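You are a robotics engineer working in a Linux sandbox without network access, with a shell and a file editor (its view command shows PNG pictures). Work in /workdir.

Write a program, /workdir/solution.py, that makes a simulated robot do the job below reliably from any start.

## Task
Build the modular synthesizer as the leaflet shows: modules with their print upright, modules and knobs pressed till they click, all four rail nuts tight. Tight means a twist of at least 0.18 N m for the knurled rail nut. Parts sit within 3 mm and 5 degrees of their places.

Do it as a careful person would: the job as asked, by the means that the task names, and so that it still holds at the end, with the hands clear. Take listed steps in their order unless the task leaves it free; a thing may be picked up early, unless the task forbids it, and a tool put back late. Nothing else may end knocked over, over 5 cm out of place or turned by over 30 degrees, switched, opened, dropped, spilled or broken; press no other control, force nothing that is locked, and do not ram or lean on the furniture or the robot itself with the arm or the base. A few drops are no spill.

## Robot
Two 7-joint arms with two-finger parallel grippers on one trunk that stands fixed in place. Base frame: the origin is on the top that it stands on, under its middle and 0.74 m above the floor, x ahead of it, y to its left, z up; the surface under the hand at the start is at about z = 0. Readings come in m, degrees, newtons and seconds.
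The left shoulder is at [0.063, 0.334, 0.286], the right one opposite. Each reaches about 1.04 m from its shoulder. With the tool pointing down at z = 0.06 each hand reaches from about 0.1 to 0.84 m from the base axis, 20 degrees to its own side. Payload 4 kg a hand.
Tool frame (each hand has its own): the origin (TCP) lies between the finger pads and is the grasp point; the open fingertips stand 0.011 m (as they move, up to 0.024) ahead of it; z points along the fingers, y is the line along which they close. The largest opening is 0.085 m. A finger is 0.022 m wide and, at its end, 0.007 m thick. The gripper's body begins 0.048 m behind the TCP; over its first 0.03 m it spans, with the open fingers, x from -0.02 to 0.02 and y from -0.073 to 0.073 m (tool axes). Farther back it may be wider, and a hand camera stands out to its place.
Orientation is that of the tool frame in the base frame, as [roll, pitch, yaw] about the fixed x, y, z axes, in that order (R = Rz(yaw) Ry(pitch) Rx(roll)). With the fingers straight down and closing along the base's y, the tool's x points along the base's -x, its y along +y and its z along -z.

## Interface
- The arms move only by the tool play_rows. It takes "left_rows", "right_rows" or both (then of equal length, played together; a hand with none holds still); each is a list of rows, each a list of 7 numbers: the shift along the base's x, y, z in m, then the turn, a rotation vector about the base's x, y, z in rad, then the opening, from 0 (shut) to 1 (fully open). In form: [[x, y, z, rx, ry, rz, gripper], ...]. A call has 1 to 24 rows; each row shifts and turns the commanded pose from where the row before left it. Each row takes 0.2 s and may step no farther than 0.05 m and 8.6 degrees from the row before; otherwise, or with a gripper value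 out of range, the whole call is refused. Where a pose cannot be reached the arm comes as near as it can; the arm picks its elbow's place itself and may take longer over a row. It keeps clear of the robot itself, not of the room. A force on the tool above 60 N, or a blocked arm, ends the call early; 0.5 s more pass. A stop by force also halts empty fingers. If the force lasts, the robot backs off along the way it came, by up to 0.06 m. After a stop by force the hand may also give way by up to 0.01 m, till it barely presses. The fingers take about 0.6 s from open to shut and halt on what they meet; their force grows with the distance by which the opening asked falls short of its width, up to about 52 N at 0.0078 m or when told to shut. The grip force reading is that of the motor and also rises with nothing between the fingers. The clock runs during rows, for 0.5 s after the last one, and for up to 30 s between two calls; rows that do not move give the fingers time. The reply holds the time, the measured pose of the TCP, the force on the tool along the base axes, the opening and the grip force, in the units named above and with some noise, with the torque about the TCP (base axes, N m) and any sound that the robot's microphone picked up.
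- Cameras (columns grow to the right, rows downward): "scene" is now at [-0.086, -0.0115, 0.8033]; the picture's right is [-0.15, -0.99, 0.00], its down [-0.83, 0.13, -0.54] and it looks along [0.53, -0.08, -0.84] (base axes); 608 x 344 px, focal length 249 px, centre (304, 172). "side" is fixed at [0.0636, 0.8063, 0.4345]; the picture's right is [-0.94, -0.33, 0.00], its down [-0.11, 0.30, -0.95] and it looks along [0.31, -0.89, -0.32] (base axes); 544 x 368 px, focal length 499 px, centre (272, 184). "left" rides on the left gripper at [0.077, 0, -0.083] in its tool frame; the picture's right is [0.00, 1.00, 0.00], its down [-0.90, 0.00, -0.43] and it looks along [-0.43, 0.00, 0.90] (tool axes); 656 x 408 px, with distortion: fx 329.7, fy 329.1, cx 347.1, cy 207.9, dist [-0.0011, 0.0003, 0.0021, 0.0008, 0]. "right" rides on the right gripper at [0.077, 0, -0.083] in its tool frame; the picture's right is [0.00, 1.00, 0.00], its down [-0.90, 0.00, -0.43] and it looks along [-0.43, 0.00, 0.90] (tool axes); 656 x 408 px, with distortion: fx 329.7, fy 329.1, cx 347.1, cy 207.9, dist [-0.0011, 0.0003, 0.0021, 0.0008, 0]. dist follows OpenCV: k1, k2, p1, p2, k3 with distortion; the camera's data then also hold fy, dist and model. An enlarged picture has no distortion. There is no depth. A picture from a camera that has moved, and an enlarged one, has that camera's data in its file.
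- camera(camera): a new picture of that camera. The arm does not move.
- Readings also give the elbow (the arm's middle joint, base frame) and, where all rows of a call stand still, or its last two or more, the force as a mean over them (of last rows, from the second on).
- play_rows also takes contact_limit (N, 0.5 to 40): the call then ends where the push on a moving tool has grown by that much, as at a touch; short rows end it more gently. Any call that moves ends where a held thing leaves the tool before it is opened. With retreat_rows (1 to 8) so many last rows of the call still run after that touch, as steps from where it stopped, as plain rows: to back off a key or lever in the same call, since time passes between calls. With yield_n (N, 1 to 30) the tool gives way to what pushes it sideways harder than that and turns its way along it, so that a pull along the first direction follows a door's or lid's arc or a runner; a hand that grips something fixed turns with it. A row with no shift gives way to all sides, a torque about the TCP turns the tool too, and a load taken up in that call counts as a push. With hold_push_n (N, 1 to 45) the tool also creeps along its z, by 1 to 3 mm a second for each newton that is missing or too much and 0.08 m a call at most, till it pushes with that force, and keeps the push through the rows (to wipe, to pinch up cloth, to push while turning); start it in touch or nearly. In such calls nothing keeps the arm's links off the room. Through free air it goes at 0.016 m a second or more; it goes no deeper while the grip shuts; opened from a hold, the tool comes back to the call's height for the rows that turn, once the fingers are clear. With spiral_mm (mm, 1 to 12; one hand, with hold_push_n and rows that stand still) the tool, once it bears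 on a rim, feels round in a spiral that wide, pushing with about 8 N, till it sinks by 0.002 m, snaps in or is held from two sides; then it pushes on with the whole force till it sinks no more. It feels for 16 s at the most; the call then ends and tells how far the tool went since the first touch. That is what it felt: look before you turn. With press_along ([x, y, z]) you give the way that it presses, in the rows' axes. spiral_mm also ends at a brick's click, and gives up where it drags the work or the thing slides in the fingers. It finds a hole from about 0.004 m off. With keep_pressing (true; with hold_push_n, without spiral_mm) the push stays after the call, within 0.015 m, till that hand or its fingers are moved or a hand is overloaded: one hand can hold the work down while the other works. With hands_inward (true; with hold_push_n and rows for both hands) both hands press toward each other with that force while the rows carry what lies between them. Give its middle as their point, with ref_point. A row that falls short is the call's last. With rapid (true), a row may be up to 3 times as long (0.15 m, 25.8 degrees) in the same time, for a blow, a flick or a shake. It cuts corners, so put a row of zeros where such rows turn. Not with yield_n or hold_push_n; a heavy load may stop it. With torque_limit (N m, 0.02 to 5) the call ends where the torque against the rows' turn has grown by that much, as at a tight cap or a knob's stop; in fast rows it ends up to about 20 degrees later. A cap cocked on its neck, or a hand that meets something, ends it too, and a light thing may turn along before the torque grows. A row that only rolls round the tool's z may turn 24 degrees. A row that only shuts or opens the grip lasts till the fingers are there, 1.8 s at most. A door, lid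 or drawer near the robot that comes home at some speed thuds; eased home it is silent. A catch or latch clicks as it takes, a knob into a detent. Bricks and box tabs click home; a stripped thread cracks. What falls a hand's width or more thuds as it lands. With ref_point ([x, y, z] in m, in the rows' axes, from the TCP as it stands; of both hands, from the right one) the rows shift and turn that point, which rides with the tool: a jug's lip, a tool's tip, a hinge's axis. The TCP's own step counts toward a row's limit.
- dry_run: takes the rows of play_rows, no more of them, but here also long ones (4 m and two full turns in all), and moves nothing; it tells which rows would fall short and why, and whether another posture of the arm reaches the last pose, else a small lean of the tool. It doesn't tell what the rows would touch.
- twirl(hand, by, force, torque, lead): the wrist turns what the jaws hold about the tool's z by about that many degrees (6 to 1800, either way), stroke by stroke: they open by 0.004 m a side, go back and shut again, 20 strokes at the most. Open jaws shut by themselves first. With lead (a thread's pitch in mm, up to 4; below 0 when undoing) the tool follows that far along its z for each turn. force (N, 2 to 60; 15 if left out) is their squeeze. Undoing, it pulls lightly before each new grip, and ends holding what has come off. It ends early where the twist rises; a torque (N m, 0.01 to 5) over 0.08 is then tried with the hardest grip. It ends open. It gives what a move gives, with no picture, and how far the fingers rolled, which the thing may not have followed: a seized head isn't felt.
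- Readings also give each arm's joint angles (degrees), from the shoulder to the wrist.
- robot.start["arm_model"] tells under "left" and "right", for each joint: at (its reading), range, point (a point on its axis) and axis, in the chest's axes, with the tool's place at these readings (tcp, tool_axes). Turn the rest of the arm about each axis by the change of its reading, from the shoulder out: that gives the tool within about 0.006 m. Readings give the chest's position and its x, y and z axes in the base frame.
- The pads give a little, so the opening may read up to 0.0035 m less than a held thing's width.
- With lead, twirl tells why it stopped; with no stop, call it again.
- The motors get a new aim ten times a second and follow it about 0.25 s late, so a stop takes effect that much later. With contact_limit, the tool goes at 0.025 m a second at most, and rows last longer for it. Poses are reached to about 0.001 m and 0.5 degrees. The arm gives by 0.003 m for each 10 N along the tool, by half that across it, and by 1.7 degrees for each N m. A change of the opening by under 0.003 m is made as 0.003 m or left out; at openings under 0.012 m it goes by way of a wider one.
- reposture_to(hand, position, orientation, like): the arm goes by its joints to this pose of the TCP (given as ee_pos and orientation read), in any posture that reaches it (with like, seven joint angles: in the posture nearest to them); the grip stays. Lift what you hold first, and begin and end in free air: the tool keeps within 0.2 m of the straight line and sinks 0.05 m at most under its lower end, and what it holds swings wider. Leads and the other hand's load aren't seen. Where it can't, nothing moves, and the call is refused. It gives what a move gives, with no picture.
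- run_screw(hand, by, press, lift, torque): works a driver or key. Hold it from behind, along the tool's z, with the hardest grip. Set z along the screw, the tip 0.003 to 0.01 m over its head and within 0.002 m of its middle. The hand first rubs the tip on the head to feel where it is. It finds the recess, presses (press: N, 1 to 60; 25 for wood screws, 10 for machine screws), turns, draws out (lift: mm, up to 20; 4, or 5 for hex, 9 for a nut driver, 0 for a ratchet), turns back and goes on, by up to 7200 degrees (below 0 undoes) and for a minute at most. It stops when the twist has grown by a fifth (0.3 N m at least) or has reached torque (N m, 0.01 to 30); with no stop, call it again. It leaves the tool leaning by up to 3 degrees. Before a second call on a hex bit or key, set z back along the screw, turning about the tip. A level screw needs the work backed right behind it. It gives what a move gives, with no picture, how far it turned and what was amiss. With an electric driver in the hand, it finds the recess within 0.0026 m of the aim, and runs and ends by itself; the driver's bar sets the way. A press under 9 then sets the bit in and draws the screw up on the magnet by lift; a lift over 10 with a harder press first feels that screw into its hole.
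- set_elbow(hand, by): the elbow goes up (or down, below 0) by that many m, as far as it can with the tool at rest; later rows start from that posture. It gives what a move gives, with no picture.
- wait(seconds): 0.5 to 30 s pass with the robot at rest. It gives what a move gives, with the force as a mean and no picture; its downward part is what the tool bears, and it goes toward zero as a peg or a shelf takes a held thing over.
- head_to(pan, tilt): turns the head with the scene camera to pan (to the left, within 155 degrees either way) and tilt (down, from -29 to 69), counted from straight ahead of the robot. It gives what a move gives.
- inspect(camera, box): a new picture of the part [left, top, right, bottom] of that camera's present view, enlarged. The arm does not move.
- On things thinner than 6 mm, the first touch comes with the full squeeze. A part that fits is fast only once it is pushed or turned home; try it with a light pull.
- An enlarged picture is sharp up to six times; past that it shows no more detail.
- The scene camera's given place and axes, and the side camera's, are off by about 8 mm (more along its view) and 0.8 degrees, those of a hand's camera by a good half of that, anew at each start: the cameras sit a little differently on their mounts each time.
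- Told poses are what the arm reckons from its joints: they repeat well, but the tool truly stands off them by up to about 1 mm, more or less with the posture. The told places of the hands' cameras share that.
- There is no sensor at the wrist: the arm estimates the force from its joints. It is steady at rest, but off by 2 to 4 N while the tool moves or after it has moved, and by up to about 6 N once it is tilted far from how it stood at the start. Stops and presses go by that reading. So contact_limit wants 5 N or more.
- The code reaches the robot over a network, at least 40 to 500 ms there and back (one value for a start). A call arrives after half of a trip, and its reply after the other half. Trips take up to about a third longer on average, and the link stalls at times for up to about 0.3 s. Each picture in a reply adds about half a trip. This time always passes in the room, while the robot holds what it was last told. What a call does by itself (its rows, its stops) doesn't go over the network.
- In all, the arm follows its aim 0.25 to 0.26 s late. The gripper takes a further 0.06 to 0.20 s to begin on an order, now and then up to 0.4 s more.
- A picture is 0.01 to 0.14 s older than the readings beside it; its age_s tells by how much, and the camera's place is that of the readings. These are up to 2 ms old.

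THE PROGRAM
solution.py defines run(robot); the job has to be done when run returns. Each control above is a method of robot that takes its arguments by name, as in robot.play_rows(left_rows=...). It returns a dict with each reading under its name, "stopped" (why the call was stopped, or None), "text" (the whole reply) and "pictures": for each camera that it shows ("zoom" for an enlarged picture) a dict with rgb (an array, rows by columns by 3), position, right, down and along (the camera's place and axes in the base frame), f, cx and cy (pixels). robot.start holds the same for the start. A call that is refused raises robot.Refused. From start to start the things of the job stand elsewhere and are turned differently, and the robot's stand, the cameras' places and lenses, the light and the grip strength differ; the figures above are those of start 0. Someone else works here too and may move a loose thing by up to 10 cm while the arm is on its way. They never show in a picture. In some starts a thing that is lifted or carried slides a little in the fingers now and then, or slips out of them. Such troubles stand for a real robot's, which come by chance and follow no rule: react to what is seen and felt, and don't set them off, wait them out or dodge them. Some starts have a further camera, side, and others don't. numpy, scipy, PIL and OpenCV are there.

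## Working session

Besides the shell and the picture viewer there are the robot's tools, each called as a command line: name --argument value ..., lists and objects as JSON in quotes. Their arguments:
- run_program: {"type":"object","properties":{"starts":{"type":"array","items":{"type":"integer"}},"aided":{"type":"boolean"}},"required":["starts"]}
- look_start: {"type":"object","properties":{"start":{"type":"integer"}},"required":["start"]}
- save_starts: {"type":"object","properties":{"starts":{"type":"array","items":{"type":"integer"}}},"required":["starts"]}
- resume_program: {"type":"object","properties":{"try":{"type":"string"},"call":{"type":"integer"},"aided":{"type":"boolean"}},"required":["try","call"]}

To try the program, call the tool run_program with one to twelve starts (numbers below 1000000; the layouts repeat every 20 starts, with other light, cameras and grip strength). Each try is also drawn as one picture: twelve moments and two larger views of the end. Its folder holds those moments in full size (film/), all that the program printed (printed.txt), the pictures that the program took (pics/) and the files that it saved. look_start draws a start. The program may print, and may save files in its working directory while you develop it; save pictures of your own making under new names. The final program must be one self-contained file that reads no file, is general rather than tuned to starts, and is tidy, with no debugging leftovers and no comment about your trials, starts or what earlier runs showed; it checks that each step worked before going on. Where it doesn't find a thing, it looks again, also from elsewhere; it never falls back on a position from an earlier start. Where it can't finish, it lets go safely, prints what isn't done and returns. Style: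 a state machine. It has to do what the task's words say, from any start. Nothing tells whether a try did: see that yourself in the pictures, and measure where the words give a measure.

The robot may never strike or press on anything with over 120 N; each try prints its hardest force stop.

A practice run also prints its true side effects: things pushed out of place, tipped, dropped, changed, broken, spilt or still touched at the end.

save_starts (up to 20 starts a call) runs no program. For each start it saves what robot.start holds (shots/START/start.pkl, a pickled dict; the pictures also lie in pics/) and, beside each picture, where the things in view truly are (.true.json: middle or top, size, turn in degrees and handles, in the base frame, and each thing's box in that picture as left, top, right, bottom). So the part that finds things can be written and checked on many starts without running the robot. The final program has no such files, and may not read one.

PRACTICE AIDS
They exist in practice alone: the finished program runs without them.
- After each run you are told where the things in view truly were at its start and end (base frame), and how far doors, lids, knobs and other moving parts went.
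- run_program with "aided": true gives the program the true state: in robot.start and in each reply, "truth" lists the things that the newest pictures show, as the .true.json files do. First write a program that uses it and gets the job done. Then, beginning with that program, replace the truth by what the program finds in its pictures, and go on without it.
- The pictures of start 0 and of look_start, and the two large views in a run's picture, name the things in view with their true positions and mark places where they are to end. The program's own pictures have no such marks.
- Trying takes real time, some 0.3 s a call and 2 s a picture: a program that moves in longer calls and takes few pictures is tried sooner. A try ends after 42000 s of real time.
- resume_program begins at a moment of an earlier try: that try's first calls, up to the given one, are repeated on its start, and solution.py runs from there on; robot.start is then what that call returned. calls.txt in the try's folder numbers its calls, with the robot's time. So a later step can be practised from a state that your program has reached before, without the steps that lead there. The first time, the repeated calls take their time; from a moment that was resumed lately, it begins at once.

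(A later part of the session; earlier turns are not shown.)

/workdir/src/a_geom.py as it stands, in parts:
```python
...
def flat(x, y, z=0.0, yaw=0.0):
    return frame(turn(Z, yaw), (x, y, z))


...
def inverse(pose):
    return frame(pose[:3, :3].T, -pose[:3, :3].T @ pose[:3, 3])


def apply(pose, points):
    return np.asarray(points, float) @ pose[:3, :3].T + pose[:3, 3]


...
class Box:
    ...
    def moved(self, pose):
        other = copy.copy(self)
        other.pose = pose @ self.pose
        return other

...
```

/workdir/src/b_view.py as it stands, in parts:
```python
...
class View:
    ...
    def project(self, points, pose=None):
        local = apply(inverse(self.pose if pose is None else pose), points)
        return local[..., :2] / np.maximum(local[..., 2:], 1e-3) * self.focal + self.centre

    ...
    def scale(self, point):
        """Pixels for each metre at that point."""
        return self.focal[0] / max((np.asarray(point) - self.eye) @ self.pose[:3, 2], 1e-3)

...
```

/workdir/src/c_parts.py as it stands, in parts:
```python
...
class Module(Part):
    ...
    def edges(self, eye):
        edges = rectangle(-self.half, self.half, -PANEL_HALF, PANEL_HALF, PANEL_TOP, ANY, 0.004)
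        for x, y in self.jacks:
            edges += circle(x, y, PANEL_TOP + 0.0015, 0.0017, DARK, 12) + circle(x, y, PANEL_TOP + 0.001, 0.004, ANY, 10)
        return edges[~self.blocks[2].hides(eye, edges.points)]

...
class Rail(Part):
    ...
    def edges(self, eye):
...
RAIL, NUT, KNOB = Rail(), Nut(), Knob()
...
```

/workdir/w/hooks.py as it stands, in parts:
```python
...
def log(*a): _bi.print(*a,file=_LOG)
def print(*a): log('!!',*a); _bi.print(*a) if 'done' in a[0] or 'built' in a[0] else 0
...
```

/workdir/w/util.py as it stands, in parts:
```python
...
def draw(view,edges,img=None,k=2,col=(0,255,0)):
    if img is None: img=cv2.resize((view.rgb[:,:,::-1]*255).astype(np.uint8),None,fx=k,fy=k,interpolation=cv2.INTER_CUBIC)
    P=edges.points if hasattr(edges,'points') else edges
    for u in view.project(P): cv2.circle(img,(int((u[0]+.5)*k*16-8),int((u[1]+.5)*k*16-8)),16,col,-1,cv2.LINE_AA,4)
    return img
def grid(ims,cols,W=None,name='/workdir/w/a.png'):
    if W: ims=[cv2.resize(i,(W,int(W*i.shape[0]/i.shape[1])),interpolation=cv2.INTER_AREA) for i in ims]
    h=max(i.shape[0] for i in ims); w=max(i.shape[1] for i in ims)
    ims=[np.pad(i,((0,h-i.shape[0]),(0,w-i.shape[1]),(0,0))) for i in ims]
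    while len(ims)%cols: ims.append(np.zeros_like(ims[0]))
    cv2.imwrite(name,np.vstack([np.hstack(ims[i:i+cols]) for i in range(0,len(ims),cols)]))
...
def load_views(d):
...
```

```bash
cd /workdir && cat w/util.py | head -120
```

```text
import pickle,sys,glob
for f in sorted(glob.glob('/workdir/src/[a-z]_*.py')): exec(compile(open(f).read(),f,'exec'))
exec(open('/workdir/w/snap.py').read())
np.set_printoptions(precision=4,suppress=True,linewidth=200)
NOM=frame(np.array([[0,-.90283,-.43],[1,0,0],[0,-.43,.90283]]),(0.0769,0,-0.083))
def told(p): return frame(Rotation.from_matrix(np.array([p['right'],p['down'],p['along']]).T).as_matrix(),p['position'])
def draw(view,edges,img=None,k=2,col=(0,255,0)):
    if img is None: img=cv2.resize((view.rgb[:,:,::-1]*255).astype(np.uint8),None,fx=k,fy=k,interpolation=cv2.INTER_CUBIC)
    P=edges.points if hasattr(edges,'points') else edges
    for u in view.project(P): cv2.circle(img,(int((u[0]+.5)*k*16-8),int((u[1]+.5)*k*16-8)),16,col,-1,cv2.LINE_AA,4)
    return img
def grid(ims,cols,W=None,name='/workdir/w/a.png'):
    if W: ims=[cv2.resize(i,(W,int(W*i.shape[0]/i.shape[1])),interpolation=cv2.INTER_AREA) for i in ims]
    h=max(i.shape[0] for i in ims); w=max(i.shape[1] for i in ims)
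    ims=[np.pad(i,((0,h-i.shape[0]),(0,w-i.shape[1]),(0,0))) for i in ims]
    while len(ims)%cols: ims.append(np.zeros_like(ims[0]))
    cv2.imwrite(name,np.vstack([np.hstack(ims[i:i+cols]) for i in range(0,len(ims),cols)]))
def fit_dims(views,model,d0,free,pose=np.eye(4),reaches=(.002,.001,.0006),blockers=()):
    """model(d,eye)->Edges with constant count per view"""
    x=np.zeros(len(free))
    def D(x):
        d=dict(d0)
        for k,v in zip(free,x): d[k]=d0[k]+v*(1e-3 if not k.startswith('a') else 1)
        return d
    for reach in reaches:
        T=[]
        for v in views:
            eye=apply(inverse(pose),v.eye); e=model(D(x),eye); keep=v.sees(apply(pose,e.points),blockers,margin=5)
            if keep.sum()>3: t=Trace(v,e[keep],pose,reach); T.append((v,eye,keep,t)+t.peaks())
        def res(x): return np.concatenate([robust((t.offset_of(v.project(apply(pose,model(D(x),eye).points[keep])))-off)[found],max(.7,.3*reach*t.scale)) for v,eye,keep,t,off,found in T]+[x*.02])
        R=least_squares(res,x,max_nfev=30); x=R.x
    d=D(x); print({k:round(float(d[k])*(1000 if not k.startswith('a') else 1),2) for k in free},'med',round(np.median(abs(R.fun)),3),len(R.fun))
    return d
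def ln(a,b,o,t,n=12): return line(a,b,o,t,np.linalg.norm(np.subtract(a,b))/(n+.5))
def rc(x0,x1,y0,y1,z,t): return ln((x0,y0,z),(x1,y0,z),-Y,t)+ln((x0,y1,z),(x1,y1,z),Y,t)+ln((x0,y0,z),(x0,y1,z),-X,t)+ln((x1,y0,z),(x1,y1,z),X,t)
def rectify(view,pose,z,x0,x1,y0,y1,res=.0002):
    xs,ys=np.meshgrid(np.arange(x0,x1,res),np.arange(y1,y0,-res))
    im=(view.colours(apply(pose,np.stack([xs,ys,0*xs+z],-1)))[:,:,::-1]*255).astype(np.uint8).copy()
    for t in np.arange(np.ceil(x0*100),x1*100): c=int((t/100-x0)/res); cv2.line(im,(c,0),(c,8),(0,255,255)); cv2.putText(im,'%d'%(t*10),(c+2,18),0,.35,(0,255,255))
    for t in np.arange(np.ceil(y0*100),y1*100): c=int((y1-t/100)/res); cv2.line(im,(0,c),(8,c),(0,255,255)); cv2.putText(im,'%d'%(t*10),(10,c+4),0,.35,(0,255,255))
    return im
def rundir(n):
    return sorted(glob.glob('/workdir/runs/%03d_*'%n))[-1]
def load_views(d):
    out={}; f=open(d+'/views.pkl','rb')
    while True:
        try: m=pickle.load(f)
        except EOFError: break
        im=cv2.imread(d+'/v%04d.png'%m['n'])
        if im is None: continue
        v=View(dict(rgb=im[:,:,::-1],f=m['focal'][0],cx=m['centre'][0]+.5,cy=m['centre'][1]+.5),m['pose'],[b.moved(m['tool']) for b in finger_blocks(m['width'],.0015)])
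        v.tool=m['tool']; v.tag=m['tag']; v.n=m['n']; v.meta=m; out[m['n']]=v
    return out
def truth(s):
    import json
    th={}
    for f in glob.glob(f'/workdir/shots/{s%20}/pics/*.true.json'):
        for t in json.load(open(f))['things']: th[(t['name'],tuple(t['centre']))]=t
    return list(th.values())
import re
def closeups(pattern='runs/012_*'):
    out=[]
    for d in sorted(glob.glob(pattern)):
        V=load_views(d); s=int(d.split('start')[1]); T=truth(s)
        for l in open(d+'/log.txt'):
            if l.startswith('closeup'):
                n=int(l.split()[1]); P=eval(l[l.index('['):])
                t=min(T,key=lambda t:np.linalg.norm(np.subtract(t['centre'],P)))
                out.append((s,V[n],t))
    return out
def bgr(v): return np.ascontiguousarray((v.rgb[:,:,::-1]*255).astype(np.uint8))
```

```bash
cd /workdir && cat > w/t.py <<'E'
exec(open('w/util.py').read())
V=load_views('runs/016_start28')
ims=[]
for n,pose in ((296,flat(.425,0,.011,89.2)),(322,flat(.2388,-.0009,.0575,-90.13)),(449,flat(.3595,-.0003,.0575,-90))):
    v=V[n]; e=RAIL.edges(apply(inverse(pose),v.eye)).moved(pose)
    im=draw(v,e,k=2); print(n,v.rgb.shape,v.eye,v.scale(pose[:3,3]))
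    u=v.project(pose[:3,3])*2
    ims.append(im[max(int(u[1])-130,0):int(u[1])+130])
grid(ims,1)
E
python w/t.py
```

```text
296 (412, 656, 3) [0.4227 0.0041 0.321 ] 1837.1292123861997
322 (412, 656, 3) [0.2368 0.1446 0.2307] 1554.4271555746236
449 (412, 656, 3) [ 0.3589 -0.0003  0.3683] 1837.7800871794389
```

View /workdir/w/a.png

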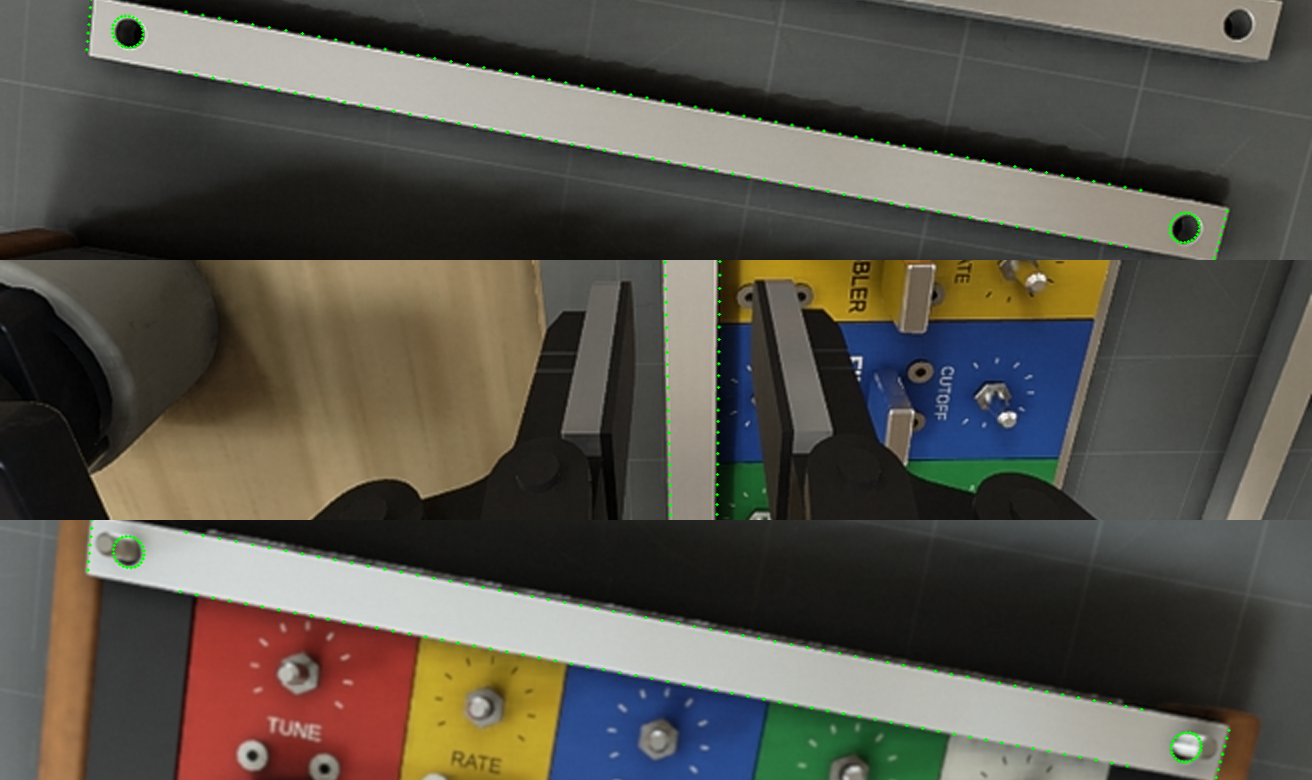

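```bash
cd /workdir && grep -v take_in runs/016_start28/log.txt | awk '/FIND.*rail nut/{f=1} f' | head -130 | cut -c1-330 | sed -e "s/the commanded pose is now the measured one//" -e "s/'hold_push_n'/push/"
```

```text
FIND [635 t951 real 1609] rail nut [435.0 -243.4 20.0]
   [638 t956.1] r set_e0 {'by': 0.2} p[434.2 -299.6 144.7] o[179.8, -14.8, 90.2] F[-0.7, 0.4, -0.2] w0.022  ['right hand out of reach, approached as far as the arm can: row 1', array([-21,  24, -18, 113, -10,  44, 102], dtype=int32)]
    measure v[641] rail nut [437.3 -245.3 11.0] yaw -0.00 tilt 0.00 share 0.65 
PLAN [641 t958 real 1617] 
    grasp right cost 0.4 direct True lean -0 yaw 270 
APPROACH [641 t958 real 1618] 
    refine v645 moved [0.2 0.0 0.0] yaw 0.00 share 0.84 
GRASP [645 t965 real 1623] 
   [648 t970.2] r play_8 {'contact_limit': 10} p[437.8 -245.0 37.8] o[-180.0, -0.1, 89.9] F[-1.0, -0.6, 1.1] w0.0348  
ALIGN [650 t974 real 1636] 
    in_hand v653 [-0.2 -0.1 -0.0][ 0.  0. -0.] share 1.00 
    refine case v654 [299.4 -0.1 11.0] yaw -90.18 tilt 0.24 moved [-0.0 0.2 -0.4] yaw -0.14 share 0.81 doubt 0.14 
SEAT [654 t978 real 1644] lower left rail nut offsets [-0.6 -0.1 -0.4]
   [656 t982.2] r play_7 {'contact_limit': 6} p[240.0 140.7 101.1] o[179.9, 0.7, -0.6] F[-0.7, 0.0, 1.5] w0.0256 stopped in row 6 (right hand): TOUCH 
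   [657 t983.9] r play_5 {push: 7} p[240.0 140.7 101.1] o[179.9, 0.6, -0.6] F[-1.5, -1.8, 7.3] w0.0256  
RELEASE [657 t984 real 1661] offsets [-0.1 -0.1 5.2]
   [658 t985.4] r play_4 {push: 3} p[239.9 140.7 101.1] o[179.9, 0.5, -0.6] F[-0.8, -0.1, 3.5] w0.0256  
TIGHTEN [659 t987 real 1675] 
   [665 t1056.0] r twirl0 {'by': 1800.0, 'torque': 0.38, 'lead': 1.0} p[239.6 140.4 100.3] o[179.1, 0.2, -120.6] F[-1.9, 0.5, 0.6] w0.038  ['fingers rolled: 840.0', 'strokes: 6']
TIGHTEN [665 t1056 real 1873] 
   [672 t1137.8] r twirl0 {'by': 1679.9999999999998, 'torque': 0.38, 'lead': 1.0} p[239.6 140.2 96.1] o[179.4, -0.1, -100.1] F[-0.4, -0.3, -0.2] w0.038  ['fingers rolled: 1030.0', 'strokes: 6']
TIGHTEN [672 t1138 real 2102] 
   [678 t1184.4] r twirl0 {'by': 649.9999999999999, 'torque': 0.38, 'lead': 1.0} p[238.6 140.8 96.4] o[179.7, 0.0, 29.6] F[-0.7, 2.3, 0.2] w0.038 the twist at the wrist rose to the torque asked for ['fingers rolled: 295.0', 'strokes: 4']
CHECK [678 t1184 real 2249] 
    refine case v680 [299.3 -0.4 10.8] yaw -90.06 tilt 0.14 moved [-0.1 -0.3 -0.2] yaw 0.12 share 0.91 doubt 0.20 
    shows_fitted v681 lower left rail nut True [-0.1 0.3 0.7][ 0.05 -0.46 -0.  ] share 0.92 
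CHOOSE [681 t1186 real 2253] r elbow 0.63 j[ 65  34  -6  87   4  58 -43]
FIND [681 t1186 real 2253] rail nut [429.9 -310.5 20.0]
    measure v[686] rail nut [428.6 -313.3 11.0] yaw -0.00 tilt 0.00 share 0.71 
PLAN [686 t1193 real 2265] 
    grasp right cost 0.3 direct True lean 0 yaw 210 
APPROACH [686 t1193 real 2265] 
    refine v690 moved [-0.3 -0.0 0.0] yaw -0.00 share 0.83 
GRASP [690 t1199 real 2272] 
   [696 t1209.5] r play_8 {'contact_limit': 10} p[428.2 -313.2 37.6] o[-179.9, -0.2, 29.9] F[-0.7, 0.2, 1.0] w0.0348  
ALIGN [698 t1213 real 2292] 
   [701 t1217.1] r set_e0 {'by': 0.2} p[238.6 -141.5 127.5] o[-180.0, 0.0, 0.2] F[1.2, -0.3, -1.1] w0.026  ['right hand out of reach, approached as far as the arm can: row 1', array([ 65,  11,  22, 135,  -8,  34, -36], dtype=int32)]
    in_hand v702 [-0.1 -0.2 -0.0][0. 0. 0.] share 0.98 
    refine case v703 [299.6 -0.4 10.6] yaw -90.09 tilt 0.15 moved [0.3 -0.0 -0.1] yaw -0.03 share 0.79 doubt 0.16 
SEAT [703 t1217 real 2302] lower right rail nut offsets [-0.4 -0.1 -0.7]
   [705 t1221.4] r play_7 {'contact_limit': 6} p[238.9 -140.9 101.1] o[179.9, 0.0, -0.3] F[-0.9, 0.4, 0.1] w0.026 stopped in row 5 (right hand): TOUCH 
   [706 t1223.1] r play_5 {push: 7} p[238.9 -140.9 101.1] o[179.9, -0.1, -0.4] F[-1.9, -0.2, 6.1] w0.026  
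RELEASE [706 t1223 real 2322] offsets [-0.0 0.5 5.9]
   [707 t1224.6] r play_4 {push: 3} p[238.9 -140.9 101.1] o[179.9, -0.1, -0.4] F[-1.5, 0.0, 3.2] w0.026  
TIGHTEN [708 t1226 real 2335] 
   [714 t1299.8] r twirl0 {'by': 1800.0, 'torque': 0.38, 'lead': 1.0} p[239.0 -141.1 97.4] o[179.3, 0.1, 150.1] F[0.9, -0.1, -0.4] w0.0384  ['fingers rolled: 930.0', 'strokes: 6']
TIGHTEN [714 t1300 real 2608] 
   [716 t1360.8] r twirl0 {'by': 1589.9999999999998, 'torque': 0.38, 'lead': 1.0} p[239.4 -141.3 96.5] o[179.3, -0.3, 149.5] F[-0.5, -0.2, -0.5] w0.0384  ['fingers rolled: 720.0', 'strokes: 5']
TIGHTEN [716 t1361 real 2849] 
   [721 t1421.0] r twirl0 {'by': 869.9999999999998, 'torque': 0.38, 'lead': 1.0} p[239.2 -140.9 93.5] o[179.9, -0.4, 171.9] F[-0.7, 1.5, -1.3] w0.0388 the twist at the wrist rose to the torque asked for ['fingers rolled: 513.0', 'strokes: 5']
CHECK [721 t1421 real 3048] 
    refine case v723 [299.2 -0.6 10.9] yaw -90.16 tilt 0.11 moved [-0.4 -0.2 0.3] yaw -0.08 share 0.89 doubt 0.17 
    shows_fitted v724 lower right rail nut True [-0.1 0.2 0.8][ 0.17  0.22 -0.  ] share 0.89 
CHOOSE [724 t1422 real 3052] r elbow 0.56 j[ 109   48  107  133  -48   73 -164]
FIND [724 t1422 real 3052] rail nut [392.7 -367.7 20.0]
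   [727 t1429.6] r set_e0 {'by': 0.2} p[412.2 -356.7 154.9] o[-179.9, -0.1, -149.7] F[0.2, 0.5, -2.4] w0.0388  ['right hand out of reach, approached as far as the arm can: row 1', array([   0,   17,    5,  116,   -2,   45, -143], dtype=int32)]
    measure v[730] rail nut [390.7 -370.4 11.0] yaw -0.00 tilt 0.00 share 0.80 
PLAN [730 t1431 real 3065] 
    grasp right cost 0.6 direct True lean 0 yaw 30 
APPROACH [730 t1431 real 3066] 
    refine v734 moved [-0.1 0.2 0.0] yaw 0.00 share 0.83 
GRASP [734 t1438 real 3073] 
   [740 t1448.3] r play_8 {'contact_limit': 10} p[390.3 -370.1 37.6] o[179.8, 0.0, -149.8] F[-1.9, 0.0, -0.5] w0.0344  
ALIGN [742 t1452 real 3093] 
   [745 t1458.8] r set_e0 {'by': 0.2} p[359.8 -142.4 127.6] o[-179.9, 0.0, -0.2] F[-1.3, -0.9, -0.7] w0.026  ['right hand out of reach, approached as far as the arm can: row 1', array([  9,  24, -29, 118,  17,  41, -50], dtype=int32)]
    in_hand v746 [-0.3 -0.2 -0.0][-0.  0. -0.] share 1.00 
    refine case v747 [299.2 -0.3 11.2] yaw -90.01 tilt 0.26 moved [0.0 0.4 0.2] yaw 0.15 share 0.77 doubt 0.14 
SEAT [747 t1459 real 3108] upper right rail nut offsets [-0.7 -0.8 -0.4]
   [750 t1464.2] r play_7 {'contact_limit': 6} p[360.9 -141.4 106.8] o[179.8, 0.4, -0.1] F[-0.5, 0.5, -0.6] w0.026 stopped in row 4 (right hand): TOUCH 
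   [751 t1467.4] r play_5 {push: 7, 'spiral_mm': 4} p[360.4 -141.0 101.4] o[-180.0, 0.3, -0.1] F[-1.1, 1.2, 1.0] w0.026 stopped in row 5 (right hand): it sank and bears again, or is held from two sides ['the right tool went since the first touch: [-0.0009, 0.0002, -0.0052]']
RELEASE [751 t1467 real 3138] offsets [-0.2 0.6 6.4]
   [752 t1468.9] r play_4 {push: 3} p[360.4 -141.0 101.4] o[-180.0, 0.3, -0.1] F[-1.6, 0.7, 3.4] w0.026  
TIGHTEN [753 t1471 real 3152] 
   [755 t1535.7] r twirl0 {'by': 1800.0, 'torque': 0.38, 'lead': 1.0} p[359.8 -141.2 100.2] o[179.3, -0.3, 169.6] F[-0.3, -1.2, -3.2] w0.0388  ['fingers rolled: 910.0', 'strokes: 6']
TIGHTEN [755 t1536 real 3389] 
   [757 t1608.9] r twirl0 {'by': 1610.0, 'torque': 0.38, 'lead': 1.0} p[359.5 -141.3 97.1] o[179.4, -0.7, 169.5] F[0.1, 2.2, -1.4] w0.0388  ['fingers rolled: 900.0', 'strokes: 6']
TIGHTEN [757 t1609 real 3642] 
   [763 t1665.2] r twirl0 {'by': 710.0, 'torque': 0.38, 'lead': 1.0} p[359.8 -141.1 94.0] o[179.9, -0.1, -44.4] F[-1.9, -0.5, 0.6] w0.0388 the twist at the wrist rose to the torque asked for ['fingers rolled: 373.0', 'strokes: 5']
CHECK [763 t1665 real 3814] 
    refine case v765 [299.9 -0.8 11.1] yaw -90.17 tilt 0.28 moved [0.7 -0.5 -0.1] yaw -0.16 share 0.88 doubt 0.24 
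    shows_fitted v766 upper right rail nut True [0.0 0.2 1.1][ 0.17 -0.17  0.  ] share 0.86 
CHOOSE [766 t1667 real 3818] r elbow 0.68 j[ 52  18  26 117 -11  46 -64]
FIND [766 t1667 real 3818] rail nut [460.3 -422.6 20.0]
   [769 t1671.6] r set_e0 {'by': 0.2} p[410.9 -393.6 145.2] o[179.9, -15.2, -30.0] F[-0.6, 1.0, -1.8] w0.0388  ['right hand out of reach, approached as far as the arm can: row 1', array([ 19,  13,  29, 131,  -2,  23, -20], dtype=int32)]
    measure v[772] rail nut [463.4 -424.5 11.0] yaw 0.00 tilt 0.00 share 0.60 
PLAN [772 t1674 real 3828] 
    grasp right cost 1.0 direct True lean 0 yaw 150 
APPROACH [772 t1674 real 3829] 
    refine v776 moved [0.1 0.2 0.0] yaw -0.00 share 0.94 
GRASP [776 t1680 real 3835] 
   [780 t1687.6] r play_8 {'contact_limit': 10} p[463.3 -424.2 37.7] o[-180.0, 0.1, -29.9] F[-0.8, 0.3, 1.3] w0.0344  
ALIGN [782 t1691 real 3856] 
    in_hand v785 [-0.2 -0.2 -0.0][-0. -0.  0.] share 0.98 
    refine case v786 [299.2 -0.4 10.8] yaw -90.24 tilt 0.19 moved [-0.6 0.4 -0.4] yaw -0.07 share 0.71 doubt 0.20 
SEAT [786 t1696 real 3870] upper left rail nut offsets [0.4 -0.5 -0.4]
   [788 t1700.2] r play_7 {'contact_limit': 6} p[360.4 140.5 101.4] o[-179.9, 0.6, 0.0] F[-2.9, -0.4, 0.3] w0.0252 stopped in row 5 (right hand): TOUCH 
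   [789 t1702.0] r play_5 {push: 7} p[360.4 140.5 101.4] o[-180.0, 0.6, 0.0] F[-4.2, -2.6, 6.8] w0.0252  
RELEASE [789 t1702 real 3891] offsets [-0.5 0.4 6.2]
   [790 t1703.5] r play_4 {push: 3} p[360.4 140.5 101.4] o[-180.0, 0.6, 0.0] F[-3.0, -1.1, 2.2] w0.0252  
TIGHTEN [791 t1705 real 3901] 
   [797 t1774.4] r twirl0 {'by': 1800.0, 'torque': 0.38, 'lead': 1.0} p[359.9 140.3 98.9] o[179.9, -0.7, -140.2] F[-1.5, -0.6, -1.3] w0.038  ['fingers rolled: 860.0', 'strokes: 6']
TIGHTEN [797 t1774 real 4141] 
   [802 t1852.9] r twirl0 {'by': 1659.9999999999998, 'torque': 0.38, 'lead': 1.0} p[360.2 139.9 96.0] o[179.7, 0.2, -115.2] F[-1.7, -0.5, -1.3] w0.038  ['fingers rolled: 1030.0', 'strokes: 6']
TIGHTEN [802 t1853 real 4451] 
   [808 t1899.6] r twirl0 {'by': 630.0, 'torque': 0.38, 'lead': 1.0} p[360.1 140.7 95.2] o[179.8, 0.0, 44.6] F[-0.9, -0.7, 0.4] w0.038 the twist at the wrist rose to the torque asked for ['fingers rolled: 279.0', 'strokes: 4']
CHECK [808 t1900 real 4615] 
    refine case v810 [299.2 -0.5 10.2] yaw -90.12 tilt 0.21 moved [-0.0 -0.1 -0.5] yaw 0.12 share 0.81 doubt 0.22 
    shows_fitted v811 upper left rail nut True [-0.7 0.3 1.7][ 0.41 -0.11 -0.  ] share 0.84 
CHOOSE [811 t1901 real 4620] r elbow 0.60 j[ 52  41  -9  74   7  64 -18]
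FIND [811 t1901 real 4620] knob [284.9 -214.5 16.5]
    measure v[816] knob [287.6 -215.5 11.0] yaw 0.00 tilt 0.00 share 0.93 
PLAN [816 t1907 real 4630] 
    grasp left cost 1.6 direct True lean -0 yaw 90 
APPROACH [816 t1907 real 4631] 
    refine v823 moved [-0.5 1.0 0.0] yaw -0.00 share 0.79 
GRASP [823 t1925 real 4650] 
   [829 t1935.0] l play_8 {'contact_limit': 10} p[287.1 -214.2 39.6] o[179.8, 0.2, -90.3] F[0.3, 0.3, 0.1] w0.0288  
ALIGN [831 t1938 real 4672] 
    in_hand v834 [-0.0 0.0 -0.0][-0.  0.  0.] share 0.79 
    refine case v835 [298.6 -0.3 10.9] yaw -90.20 tilt 0.19 moved [-0.6 0.2 0.7] yaw -0.08 share 0.73 doubt 0.15 
SEAT [835 t1943 real 4684] upper knob of the oscillator module offsets [1.1 -0.5 -0.6]
   [837 t1947.7] l play_7 {'contact_limit': 6} p[335.0 95.7 88.7] o[-179.8, 0.1, 0.2] F[-1.2, -0.5, 5.4] w0.0196  
   [838 t1949.4] l play_5 {push: 7} p[335.0 95.7 88.6] o[-179.8, 0.1, 0.2] F[-1.9, -0.1, 7.9] w0.0196  
PRESS [838 t1949 real 4702] offsets [0.0 -0.3 0.9]
   [839 t1951.1] l play_5 {push: 15} p[335.0 95.7 88.4] o[-179.9, 0.1, 0.2] F[-3.3, 1.2, 15.0] w0.0196  
   [840 t1952.8] l play_5 {push: 25} p[334.8 95.9 87.8] o[-179.9, 0.1, 0.2] F[-5.2, 2.7, 25.5] w0.0196  ['heard: snap']
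RELEASE [840 t1953 real 4716] offsets [-0.2 -0.1 0.1]
   [841 t1954.3] l play_4 {push: 3} p[334.8 95.9 87.8] o[-179.9, 0.1, 0.2] F[-1.1, -0.9, 3.0] w0.0196  
CHECK [842 t1956 real 4729] 
    refine case v844 [298.8 -0.1 11.0] yaw -90.16 tilt 0.13 moved [0.2 0.2 0.1] yaw 0.04 share 0.72 doubt 0.11 
```

```bash
cd /workdir && cat > w/lg.sh <<'E'
#!/bin/bash
# lg.sh RUN 'awk-start-regex' lines : brief log
grep -v -e take_in -e set_e0 -e "'hold_push_n': 3" -e 'refine case' -e '^RECOVER' -e '^PLAN' -e '^CHECK' -e '^APPROACH' -e '^GRASP' /workdir/runs/$1/log.txt | awk "/$2/{f=1} f" | head -${3:-100} | sed -e "s/the commanded pose is now the measured one//" -e "s/'hold_push_n'/push/" -e "s/'contact_limit'/lim/" -e 's/ real [0-9]*//' -e 's/stopped in row//' | cut -c1-${4:-200}
E
chmod +x w/lg.sh; w/lg.sh 016_start28 'CHOOSE \[84[0-9]' 200 170 | grep -v -e 'play_' -e CHOOSE -e RELEASE -e in_hand
```

```text
FIND [845 t1957] knob [269.9 -262.4 16.5]
    measure v[852] knob [270.6 -261.6 11.0] yaw -0.00 tilt 0.00 share 0.82 
    grasp left cost 2.6 direct True lean -0 yaw 238 
    refine v860 moved [-1.0 0.4 0.0] yaw -0.00 share 0.81 
ALIGN [868 t2002] 
SEAT [872 t2006] lower knob of the oscillator module offsets [0.8 0.7 0.0]
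PRESS [876 t2014] offsets [0.2 -0.4 0.7]
    shows_fitted v883 lower knob of the oscillator module True [-0.1 -0.8 -0.9][-1.63 -0.69 -0.  ] share 0.59 
FIND [883 t2022] knob [286.9 -385.4 16.5]
    measure v[889] knob [287.6 -381.2 11.0] yaw 0.00 tilt 0.00 share 0.91 
    grasp right cost 8.7 direct False lean -12 yaw 136 (4.3s)
    refine v894 moved [-0.5 0.6 -0.0] yaw 0.00 share 0.58 
STAGE [902 t2058] 
FIND [909 t2068] knob [329.3 -280.5 19.6]
    measure v[914] knob [329.9 -281.9 11.0] yaw -0.00 tilt 0.00 share 0.77 
    grasp left cost 1.9 direct True lean -0 yaw 116 
   [918 t2085.8] r repos0 {'position': [0.3, -0.52, 0.28], 'orientation': [180.0, 0.0, -40.00000000000001], 'like': [-38.360245689685705, 20.0, 0.0, 105.0, 0.0, 55.0, -1.
    refine v923 moved [-0.7 1.3 0.0] yaw 0.00 share 0.76 
ALIGN [931 t2107] 
SEAT [936 t2114] upper knob of the wobbler module offsets [-2.4 0.1 0.0]
PRESS [939 t2121] offsets [0.7 -0.3 1.2]
    shows_fitted v946 upper knob of the wobbler module True [0.1 -0.9 2.7][ 0.34 -0.34 -0.  ] share 0.91 
FIND [946 t2129] knob [365.0 -420.1 16.5]
    measure v[953] knob [363.4 -420.3 11.0] yaw 0.00 tilt 0.00 share 0.95 
    grasp right cost 1.6 direct True lean 0 yaw 189 
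    refine v958 moved [-0.3 0.2 0.0] yaw 0.00 share 0.78 
ALIGN [966 t2163] 
SEAT [972 t2172] upper knob of the filter module offsets [-0.8 1.0 -0.2]
PRESS [976 t2180] offsets [0.3 0.8 1.8]
    shows_fitted v984 upper knob of the filter module True [0.2 -0.8 2.0][-0.1   0.06  0.  ] share 0.87 
FIND [984 t2190] knob [189.3 -380.4 16.5]
    measure v[991] knob [192.8 -382.6 11.0] yaw 0.00 tilt 0.00 share 0.86 
    grasp right cost 12.3 direct False lean -24 yaw 164 
    refine v996 moved [-0.8 0.8 0.0] yaw 0.00 share 0.74 
STAGE [1004 t2233] 
FIND [1011 t2243] knob [309.1 -240.3 20.6]
    measure v[1016] knob [306.9 -240.3 11.0] yaw 0.00 tilt 0.00 share 0.91 
    grasp left cost 1.4 direct True lean -0 yaw 244 
    refine v1023 moved [-0.7 -0.1 0.0] yaw 0.00 share 0.79 
ALIGN [1030 t2276] 
SEAT [1034 t2279] lower knob of the filter module offsets [1.2 -0.2 -0.1]
PRESS [1039 t2289] offsets [0.5 -0.1 1.3]
    shows_fitted v1047 lower knob of the filter module True [-0.0 1.0 1.4][0.76 0.24 0.  ] share 0.60 
FIND [1047 t2299] knob [259.7 -442.5 16.5]
    measure v[1053] knob [262.5 -439.3 11.0] yaw -0.00 tilt 0.00 share 0.90 
    grasp right cost 9.4 direct False lean 12 yaw 35 
    refine v1057 moved [0.3 0.1 0.0] yaw -0.00 share 0.84 
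STAGE [1065 t2333] 
FIND [1072 t2343] knob [329.6 -279.8 19.5]
    measure v[1077] knob [329.1 -280.4 11.0] yaw -0.00 tilt 0.00 share 0.91 
    grasp left cost 1.8 direct True lean -0 yaw 240 
    refine v1084 moved [-0.8 0.1 0.0] yaw 0.00 share 0.79 
ALIGN [1092 t2376] 
SEAT [1098 t2387] upper knob of the envelope module offsets [-1.0 0.7 0.0]
PRESS [1101 t2393] offsets [1.4 -0.7 0.6]
    shows_fitted v1107 upper knob of the envelope module True [0.2 -0.8 2.1][ 0.39  0.04 -0.  ] share 0.81 
FIND [1107 t2400] knob [184.6 -422.7 16.5]
    measure v[1114] knob [185.5 -423.4 11.0] yaw 0.00 tilt 0.00 share 0.72 
    grasp right cost 12.8 direct False lean 24 yaw 11 (9.8s)
    refine v1118 moved [0.3 0.1 0.0] yaw -0.00 share 0.89 
STAGE [1126 t2445] 
FIND [1136 t2468] knob [268.1 -222.7 19.2]
    measure v[1142] knob [267.8 -222.5 11.0] yaw 0.00 tilt 0.00 share 0.85 
    grasp left cost 1.5 direct True lean -0 yaw 180 
   [1146 t2492.9] r repos0 {'position': [0.3, -0.52, 0.28], 'orientation': [180.0, 0.0, -40.00000000000001], 'like': [-38.360245689685705, 20.0, 0.0, 105.0, 0.0, 55.0, -1
    refine v1151 moved [-1.0 0.6 0.0] yaw 0.00 share 0.75 
ALIGN [1158 t2514] 
SEAT [1164 t2523] lower knob of the envelope module offsets [-1.0 1.2 0.4]
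PRESS [1167 t2530] offsets [0.8 -0.7 0.8]
    shows_fitted v1173 lower knob of the envelope module True [0.1 -0.6 2.5][0.27 0.01 0.  ] share 0.90 
FIND [1173 t2536] knob [368.4 -482.4 6.0]
    measure v[1181] knob [367.5 -472.0 10.7] yaw 172.26 tilt 90.29 share 0.94 
    measure v[1181, 1185] knob [367.2 -471.8 8.1] yaw 172.46 tilt 89.02 share 0.69 
    grasp right cost 22.1 direct False lean -1 yaw 262 (18.7s)
    refine v1190 moved [-0.1 -1.4 0.0] yaw 0.00 share 0.64 
STAGE [1196 t2596] 
FIND [1204 t2613] knob [430.1 -380.5 21.4]
    measure v[1210] knob [431.8 -373.4 21.8] yaw 164.85 tilt 94.28 share 0.92 
    measure v[1210, 1214] knob [431.8 -373.6 21.3] yaw 164.94 tilt 88.86 share 0.72 
    grasp right cost 13.2 direct False lean -11 yaw 75 
    refine v1220 moved [0.2 -0.9 -0.0] yaw -0.00 share 0.81 
STAGE [1227 t2654] 
   [1229] dry: right hand would fall short: row 1, 2 (row 1: joint 1, 7 at its end (1 is at the shoulder); short by 0.011 m and 15.0 degrees; another posture of the arm r
!! stage: the right hand has no way there
STAGE [1230 t2658] 
   [1232] dry: right hand would fall short: row 1, 2 (row 1: joint 1, 7 at its end (1 is at the shoulder); short by 0.02 m and 16.0 degrees; another posture of the arm re
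!! stage: the right hand has no way there
STAGE [1233 t2661] 
   [1235] dry: right hand would fall short: row 1, 2 (row 1: joint 1, 7 at its end (1 is at the shoulder); short by 0.031 m and 17.0 degrees; another posture of the arm r
!! stage: the right hand has no way there
STAGE [1236 t2664] 
   [1238] dry: right hand would fall short: row 1, 2 (row 1: joint 1, 7 at its end (1 is at the shoulder); short by 0.044 m and 19.0 degrees; another posture of the arm r
!! stage: the right hand has no way there
STAGE [1239 t2666] 
   [1241] dry: right hand would fall short: row 1, 2 (row 1: joint 1, 7 at its end (1 is at the shoulder); short by 0.059 m and 20.0 degrees; another posture of the arm r
!! stage: the right hand has no way there
FIND [1244 t2675] knob [360.6 140.9 63.0]
   [1245] dry: right hand would fall short: row 1 (row 1: joint 1, 7 at its end (1 is at the shoulder); short by 0.186 m and 7.0 degrees; another posture of the arm reach
   [1246] dry: right hand would fall short: row 1 (row 1: joint 1 at its end (1 is at the shoulder); short by 0.175 m and 15.0 degrees; another posture of the arm reaches
   [1247] dry: right hand would fall short: row 1 (row 1: joint 1 at its end (1 is at the shoulder); short by 0.168 m and 23.0 degrees; another posture of the arm reaches
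   [1250 t2687.2] r repos0 {'position': [0.3, -0.52, 0.28], 'orientation': [180.0, 0.0, -40.00000000000001], 'like': [-38.360245689685705, 20.0, 0.0, 105.0, 0.0, 55.0, -1
FIND [1254 t2694] knob [379.1 121.2 17.0]
    measure v[1258] knob [380.9 130.2 67.1] yaw 105.81 tilt 87.45 share 0.21 
FIND [1258 t2697] knob [379.1 121.2 17.0]
    measure v[1262] knob [365.1 130.8 35.1] yaw 4.08 tilt 132.40 share 0.69 
    grasp None 
    grasp {'lean': True}None 
!! plan: there is no room to take the knob
FIND [1266 t2709] knob [363.2 136.8 29.3]
    measure v[1270] knob [371.9 136.6 20.5] yaw 16.90 tilt 89.82 share 0.51 
    grasp None 
    grasp {'lean': True}None 
!! plan: there is no room to take the knob
FIND [1274 t2720] knob [369.4 144.7 20.5]
    measure v[1278] knob [362.2 142.8 20.3] yaw -62.97 tilt 91.24 share 0.50 
    grasp None 
    grasp {'lean': True}None 
!! plan: there is no room to take the knob
FIND [1282 t2730] knob [369.8 146.7 20.1]
```

```bash
cd /workdir && grep -v take_in runs/016_start28/log.txt | awk '/STAGE \[1196/{f=1} f' | sed -e "s/the commanded pose is now the measured one//" -e "s/'hold_push_n'/push/" | cut -c1-260 | grep -v -e '^RECOVER' -e set_e0 | awk 'NR<=62 || NR>95' | head -130
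```

```text
STAGE [1196 t2596 real 5871] 
    in_hand v1197 [2.2 -0.2 -2.3][-0.    1.73  0.  ] share 0.80 
    in_hand v1201 [0.0 0.0 0.0][ 0. -0.  0.] share 0.83 
   [1202 t2610.4] r play_9 {'contact_limit': 6} p[429.9 -382.5 36.6] o[-179.7, 1.8, 75.3] F[-1.2, 0.6, 2.3] w0.0184  
FIND [1204 t2613 real 5917] knob [430.1 -380.5 21.4]
    measure v[1210] knob [431.8 -373.4 21.8] yaw 164.85 tilt 94.28 share 0.92 
    measure v[1210, 1214] knob [431.8 -373.6 21.3] yaw 164.94 tilt 88.86 share 0.72 
PLAN [1214 t2626 real 5937] 
    grasp right cost 13.2 direct False lean -11 yaw 75 
APPROACH [1214 t2626 real 5939] 
    refine v1220 moved [0.2 -0.9 -0.0] yaw -0.00 share 0.81 
GRASP [1220 t2642 real 5957] 
   [1225 t2650.5] r play_8 {'contact_limit': 10} p[427.9 -391.5 38.2] o[179.7, 10.8, -105.1] F[-0.7, 0.4, 1.0] w0.0288  
STAGE [1227 t2654 real 5975] 
    in_hand v1228 [-4.1 -0.1 5.4][ 0.    2.11 -0.  ] share 0.84 
   [1229] dry: right hand would fall short: row 1, 2 (row 1: joint 1, 7 at its end (1 is at the shoulder); short by 0.011 m and 15.0 degrees; another posture of the arm reaches the last
!! stage: the right hand has no way there
STAGE [1230 t2658 real 5985] 
    in_hand v1231 [-0.0 -0.0 0.0][ 0.  0. -0.] share 0.84 
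   [1232] dry: right hand would fall short: row 1, 2 (row 1: joint 1, 7 at its end (1 is at the shoulder); short by 0.02 m and 16.0 degrees; another posture of the arm reaches the last 
!! stage: the right hand has no way there
STAGE [1233 t2661 real 5993] 
    in_hand v1234 [0.0 0.0 0.0][ 0.  0. -0.] share 0.85 
   [1235] dry: right hand would fall short: row 1, 2 (row 1: joint 1, 7 at its end (1 is at the shoulder); short by 0.031 m and 17.0 degrees; another posture of the arm reaches the last
!! stage: the right hand has no way there
STAGE [1236 t2664 real 6000] 
    in_hand v1237 [0.0 -0.0 0.0][ 0.  0. -0.] share 0.84 
   [1238] dry: right hand would fall short: row 1, 2 (row 1: joint 1, 7 at its end (1 is at the shoulder); short by 0.044 m and 19.0 degrees; another posture of the arm reaches the last
!! stage: the right hand has no way there
STAGE [1239 t2666 real 6007] 
    in_hand v1240 [-0.0 0.0 0.0][ 0. -0.  0.] share 0.84 
   [1241] dry: right hand would fall short: row 1, 2 (row 1: joint 1, 7 at its end (1 is at the shoulder); short by 0.059 m and 20.0 degrees; another posture of the arm reaches the last
!! stage: the right hand has no way there
   [1242 t2672.1] r play_24 {'contact_limit': 6} p[427.9 -391.0 162.0] o[179.7, 10.8, -105.1] F[-0.7, 1.3, -0.5] w0.0188 stopped in row 20 (right hand): TOUCH 
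   [1243 t2673.6] r play_3 {} p[427.9 -391.0 161.9] o[179.7, 10.8, -105.1] F[-0.8, 1.3, -0.6] w0.0284  ['heard: thud']
CHOOSE [1244 t2675 real 6027] r elbow 0.69 j[131 -17 146 109  -1  56 -88]
FIND [1244 t2675 real 6027] knob [360.6 140.9 63.0]
   [1245] dry: right hand would fall short: row 1 (row 1: joint 1, 7 at its end (1 is at the shoulder); short by 0.186 m and 7.0 degrees; another posture of the arm reaches the last pos
   [1246] dry: right hand would fall short: row 1 (row 1: joint 1 at its end (1 is at the shoulder); short by 0.175 m and 15.0 degrees; another posture of the arm reaches the last pose)
   [1247] dry: right hand would fall short: row 1 (row 1: joint 1 at its end (1 is at the shoulder); short by 0.168 m and 23.0 degrees; another posture of the arm reaches the last pose)
   [1250 t2687.2] r repos0 {'position': [0.3, -0.52, 0.28], 'orientation': [180.0, 0.0, -40.00000000000001], 'like': [-38.360245689685705, 20.0, 0.0, 105.0, 0.0, 55.0, -1.639754310314288]} p[299.8 -520.7 280.3] o[179.7, 0.0, -39.9] F[-1.8, 0.1, -0.1] w0.0284  
CHOOSE [1254 t2694 real 6050] l elbow 0.70 j[ 57  11   5 122  19  45 -96]
FIND [1254 t2694 real 6050] knob [379.1 121.2 17.0]
    measure v[1258] knob [380.9 130.2 67.1] yaw 105.81 tilt 87.45 share 0.21 
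CHOOSE [1258 t2697 real 6058] l elbow 0.68 j[ 59  20   8 121  19  37 -97]
FIND [1258 t2697 real 6058] knob [379.1 121.2 17.0]
    measure v[1262] knob [365.1 130.8 35.1] yaw 4.08 tilt 132.40 share 0.69 
PLAN [1262 t2702 real 6067] 
    grasp None 
    grasp {'lean': True}None 
!! plan: there is no room to take the knob
CHOOSE [1266 t2709 real 6076] l elbow 0.69 j[ 36  13  -8 113  14  51 -83]
FIND [1266 t2709 real 6076] knob [363.2 136.8 29.3]
    measure v[1270] knob [371.9 136.6 20.5] yaw 16.90 tilt 89.82 share 0.51 
PLAN [1270 t2713 real 6085] 
    grasp None 
    grasp {'lean': True}None 
!! plan: there is no room to take the knob
CHOOSE [1274 t2720 real 6094] l elbow 0.69 j[  44   16   -4  110   12   57 -115]
FIND [1274 t2720 real 6094] knob [369.4 144.7 20.5]
    measure v[1278] knob [362.2 142.8 20.3] yaw -62.97 tilt 91.24 share 0.50 
PLAN [1278 t2723 real 6102] 
    measure v[1347] knob [348.3 -144.8 67.4] yaw 105.33 tilt 89.94 share 0.29 
CHOOSE [1347 t2828 real 6268] r elbow 0.70 j[ 64  10  48 122 -24  50 -91]
SEARCH [1347 t2828 real 6268] 
CHOOSE [1350 t2832 real 6273] r elbow 0.71 j[  67    0   49  124    5   56 -101]
FIND [1350 t2832 real 6273] knob [254.5 -148.2 63.5]
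    measure v[1354] knob [248.6 -144.9 66.9] yaw -95.97 tilt 89.73 share 0.28 
CHOOSE [1354 t2836 real 6281] r elbow 0.70 j[  78    5   35  124   -3   51 -130]
FIND [1354 t2836 real 6281] knob [254.5 -148.2 63.5]
    measure v[1358] knob [256.6 -137.3 67.2] yaw -177.80 tilt 91.12 share 0.35 
    measure v[1358, 1362] knob [259.5 -152.6 70.3] yaw 1.07 tilt 93.65 share 0.21 
CHOOSE [1362 t2847 real 6297] r elbow 0.70 j[ 67  -7  31 134   4  51 -39]
SEARCH [1362 t2847 real 6297] 
CHOOSE [1366 t2855 real 6305] r elbow 0.70 j[ 82  -9  73 126   5  55  67]
FIND [1366 t2855 real 6305] knob [403.0 -436.4 17.0]
    measure v[1371] knob [397.3 -438.8 21.0] yaw -52.28 tilt 93.46 share 0.83 
    measure v[1371, 1375] knob [397.2 -438.6 21.4] yaw -52.35 tilt 88.61 share 0.75 (3.5s)
PLAN [1375 t2867 real 6327] 
    grasp right cost 13.0 direct False lean -11 yaw 218 (4.0s)
APPROACH [1375 t2867 real 6331] 
    refine v1380 moved [0.4 0.4 0.0] yaw 0.00 share 0.84 
GRASP [1380 t2880 real 6346] 
   [1386 t2890.6] r play_8 {'contact_limit': 10} p[411.6 -427.1 38.2] o[179.9, 10.8, 37.6] F[-1.7, -1.0, 0.8] w0.0284  
STAGE [1388 t2894 real 6365] 
    in_hand v1389 [0.1 -0.2 0.0][-0. -0.  0.] share 0.66 
   [1390] dry: right hand would fall short: row 2, 3 (row 2: joint 1, 7 at its end (1 is at the shoulder); short by 0.045 m and 16.0 degrees; another posture of the arm reaches the last
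   [1391] dry: right hand would fall short: row 2, 3 (row 2: joint 1, 7 at its end (1 is at the shoulder); short by 0.045 m and 16.0 degrees; another posture of the arm reaches the last
   [1392] dry: right hand would fall short: row 3, 4 (row 3: joint 1, 7 at its end (1 is at the shoulder); short by 0.044 m and 17.0 degrees; another posture of the arm reaches the last
   [1393] dry: right hand would fall short: row 1, 2, 3 (row 1: joint 4 at its end (1 is at the shoulder); short by 0.002 m and 5.0 degrees; another posture of the arm reaches the last 
!! stage: the right hand has no way there
STAGE [1394 t2898 real 6374] 
    in_hand v1395 [-2.7 0.1 4.1][ 0.    2.79 -0.  ] share 0.90 
    in_hand v1399 [0.0 0.0 0.0][ 0. -0. -0.] share 0.82 
   [1400 t2909.7] r play_10 {'contact_limit': 6} p[393.1 -374.5 41.6] o[-179.9, -57.6, 104.6] F[-3.6, -0.2, -0.4] w0.0188  
FIND [1402 t2913 real 6418] knob [389.3 -360.8 22.3]
    measure v[1408] knob [390.9 -366.7 11.0] yaw 0.00 tilt 0.00 share 0.91 
PLAN [1408 t2919 real 6429] 
    grasp right cost 1.1 direct True lean -0 yaw -55 
APPROACH [1408 t2919 real 6430] 
    refine v1413 moved [0.4 0.2 0.0] yaw 0.00 share 0.88 
GRASP [1413 t2928 real 6440] 
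   [1418 t2937.2] r play_8 {'contact_limit': 10} p[391.3 -366.2 39.6] o[179.8, 0.0, 124.8] F[-1.3, 0.2, 0.9] w0.0288  
ALIGN [1420 t2941 real 6457] 
    in_hand v1424 [0.1 -0.3 -0.0][ 0. -0. -0.] share 0.83 
    refine case v1425 [300.0 -0.7 11.0] yaw -90.20 tilt 0.04 moved [0.5 -0.5 -0.4] yaw -0.06 share 0.91 doubt 0.14 
SEAT [1425 t2945 real 6469] upper knob of the output module offsets [-0.6 0.1 0.4]
   [1427 t2949.9] r play_7 {'contact_limit': 6} p[336.6 -104.6 89.4] o[-179.9, 0.0, 180.0] F[-1.7, -1.1, 1.2] w0.0196 stopped in row 7 (right hand): TOUCH 
   [1428 t2951.6] r play_5 {push: 7} p[336.7 -104.4 89.3] o[-179.8, 0.1, 180.0] F[-2.7, -1.4, 6.1] w0.0196  
PRESS [1428 t2952 real 6486] offsets [1.0 0.2 1.5]
   [1429 t2953.4] r play_5 {push: 15} p[336.7 -104.3 89.2] o[-179.7, 0.1, 180.0] F[-3.7, -2.6, 14.3] w0.0196  
   [1430 t2955.1] r play_5 {push: 25} p[336.3 -104.4 88.1] o[-179.8, 0.2, -179.9] F[-5.0, -3.3, 22.8] w0.0196  ['heard: snap']
RELEASE [1430 t2955 real 6501] offsets [0.7 0.2 0.3]
   [1431 t2956.6] r play_4 {push: 3} p[336.3 -104.4 88.1] o[-179.7, 0.1, 180.0] F[-1.5, -1.3, 3.7] w0.0196  
CHECK [1432 t2958 real 6511] 
    refine case v1434 [299.8 -0.7 11.3] yaw -90.15 tilt 0.13 moved [-0.1 -0.0 0.4] yaw 0.06 share 0.94 doubt 0.11 
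    shows_fitted v1435 upper knob of the output module True [0.0 -0.6 2.0][ 0.18 -0.42 -0.  ] share 0.90 
CHOOSE [1435 t2960 real 6516] r elbow 0.63 j[168 -36 109 118  42  56  97]
LEAVE [1435 t2960 real 6516] 
   [1439 t2976.5] r repos0 {'position': [0.3, -0.52, 0.28], 'orientation': [180.0, 0.0, -40.00000000000001], 'like': [-38.360245689685705, 20.0, 0.0, 105.0, 0.0, 55.0, -1.639754310314288]} p[300.2 -520.5 280.6] o[179.9, -0.2, -40.2] F[-0.8, -1.3, -0.8] w0.0264
!! The synthesizer is built.
```

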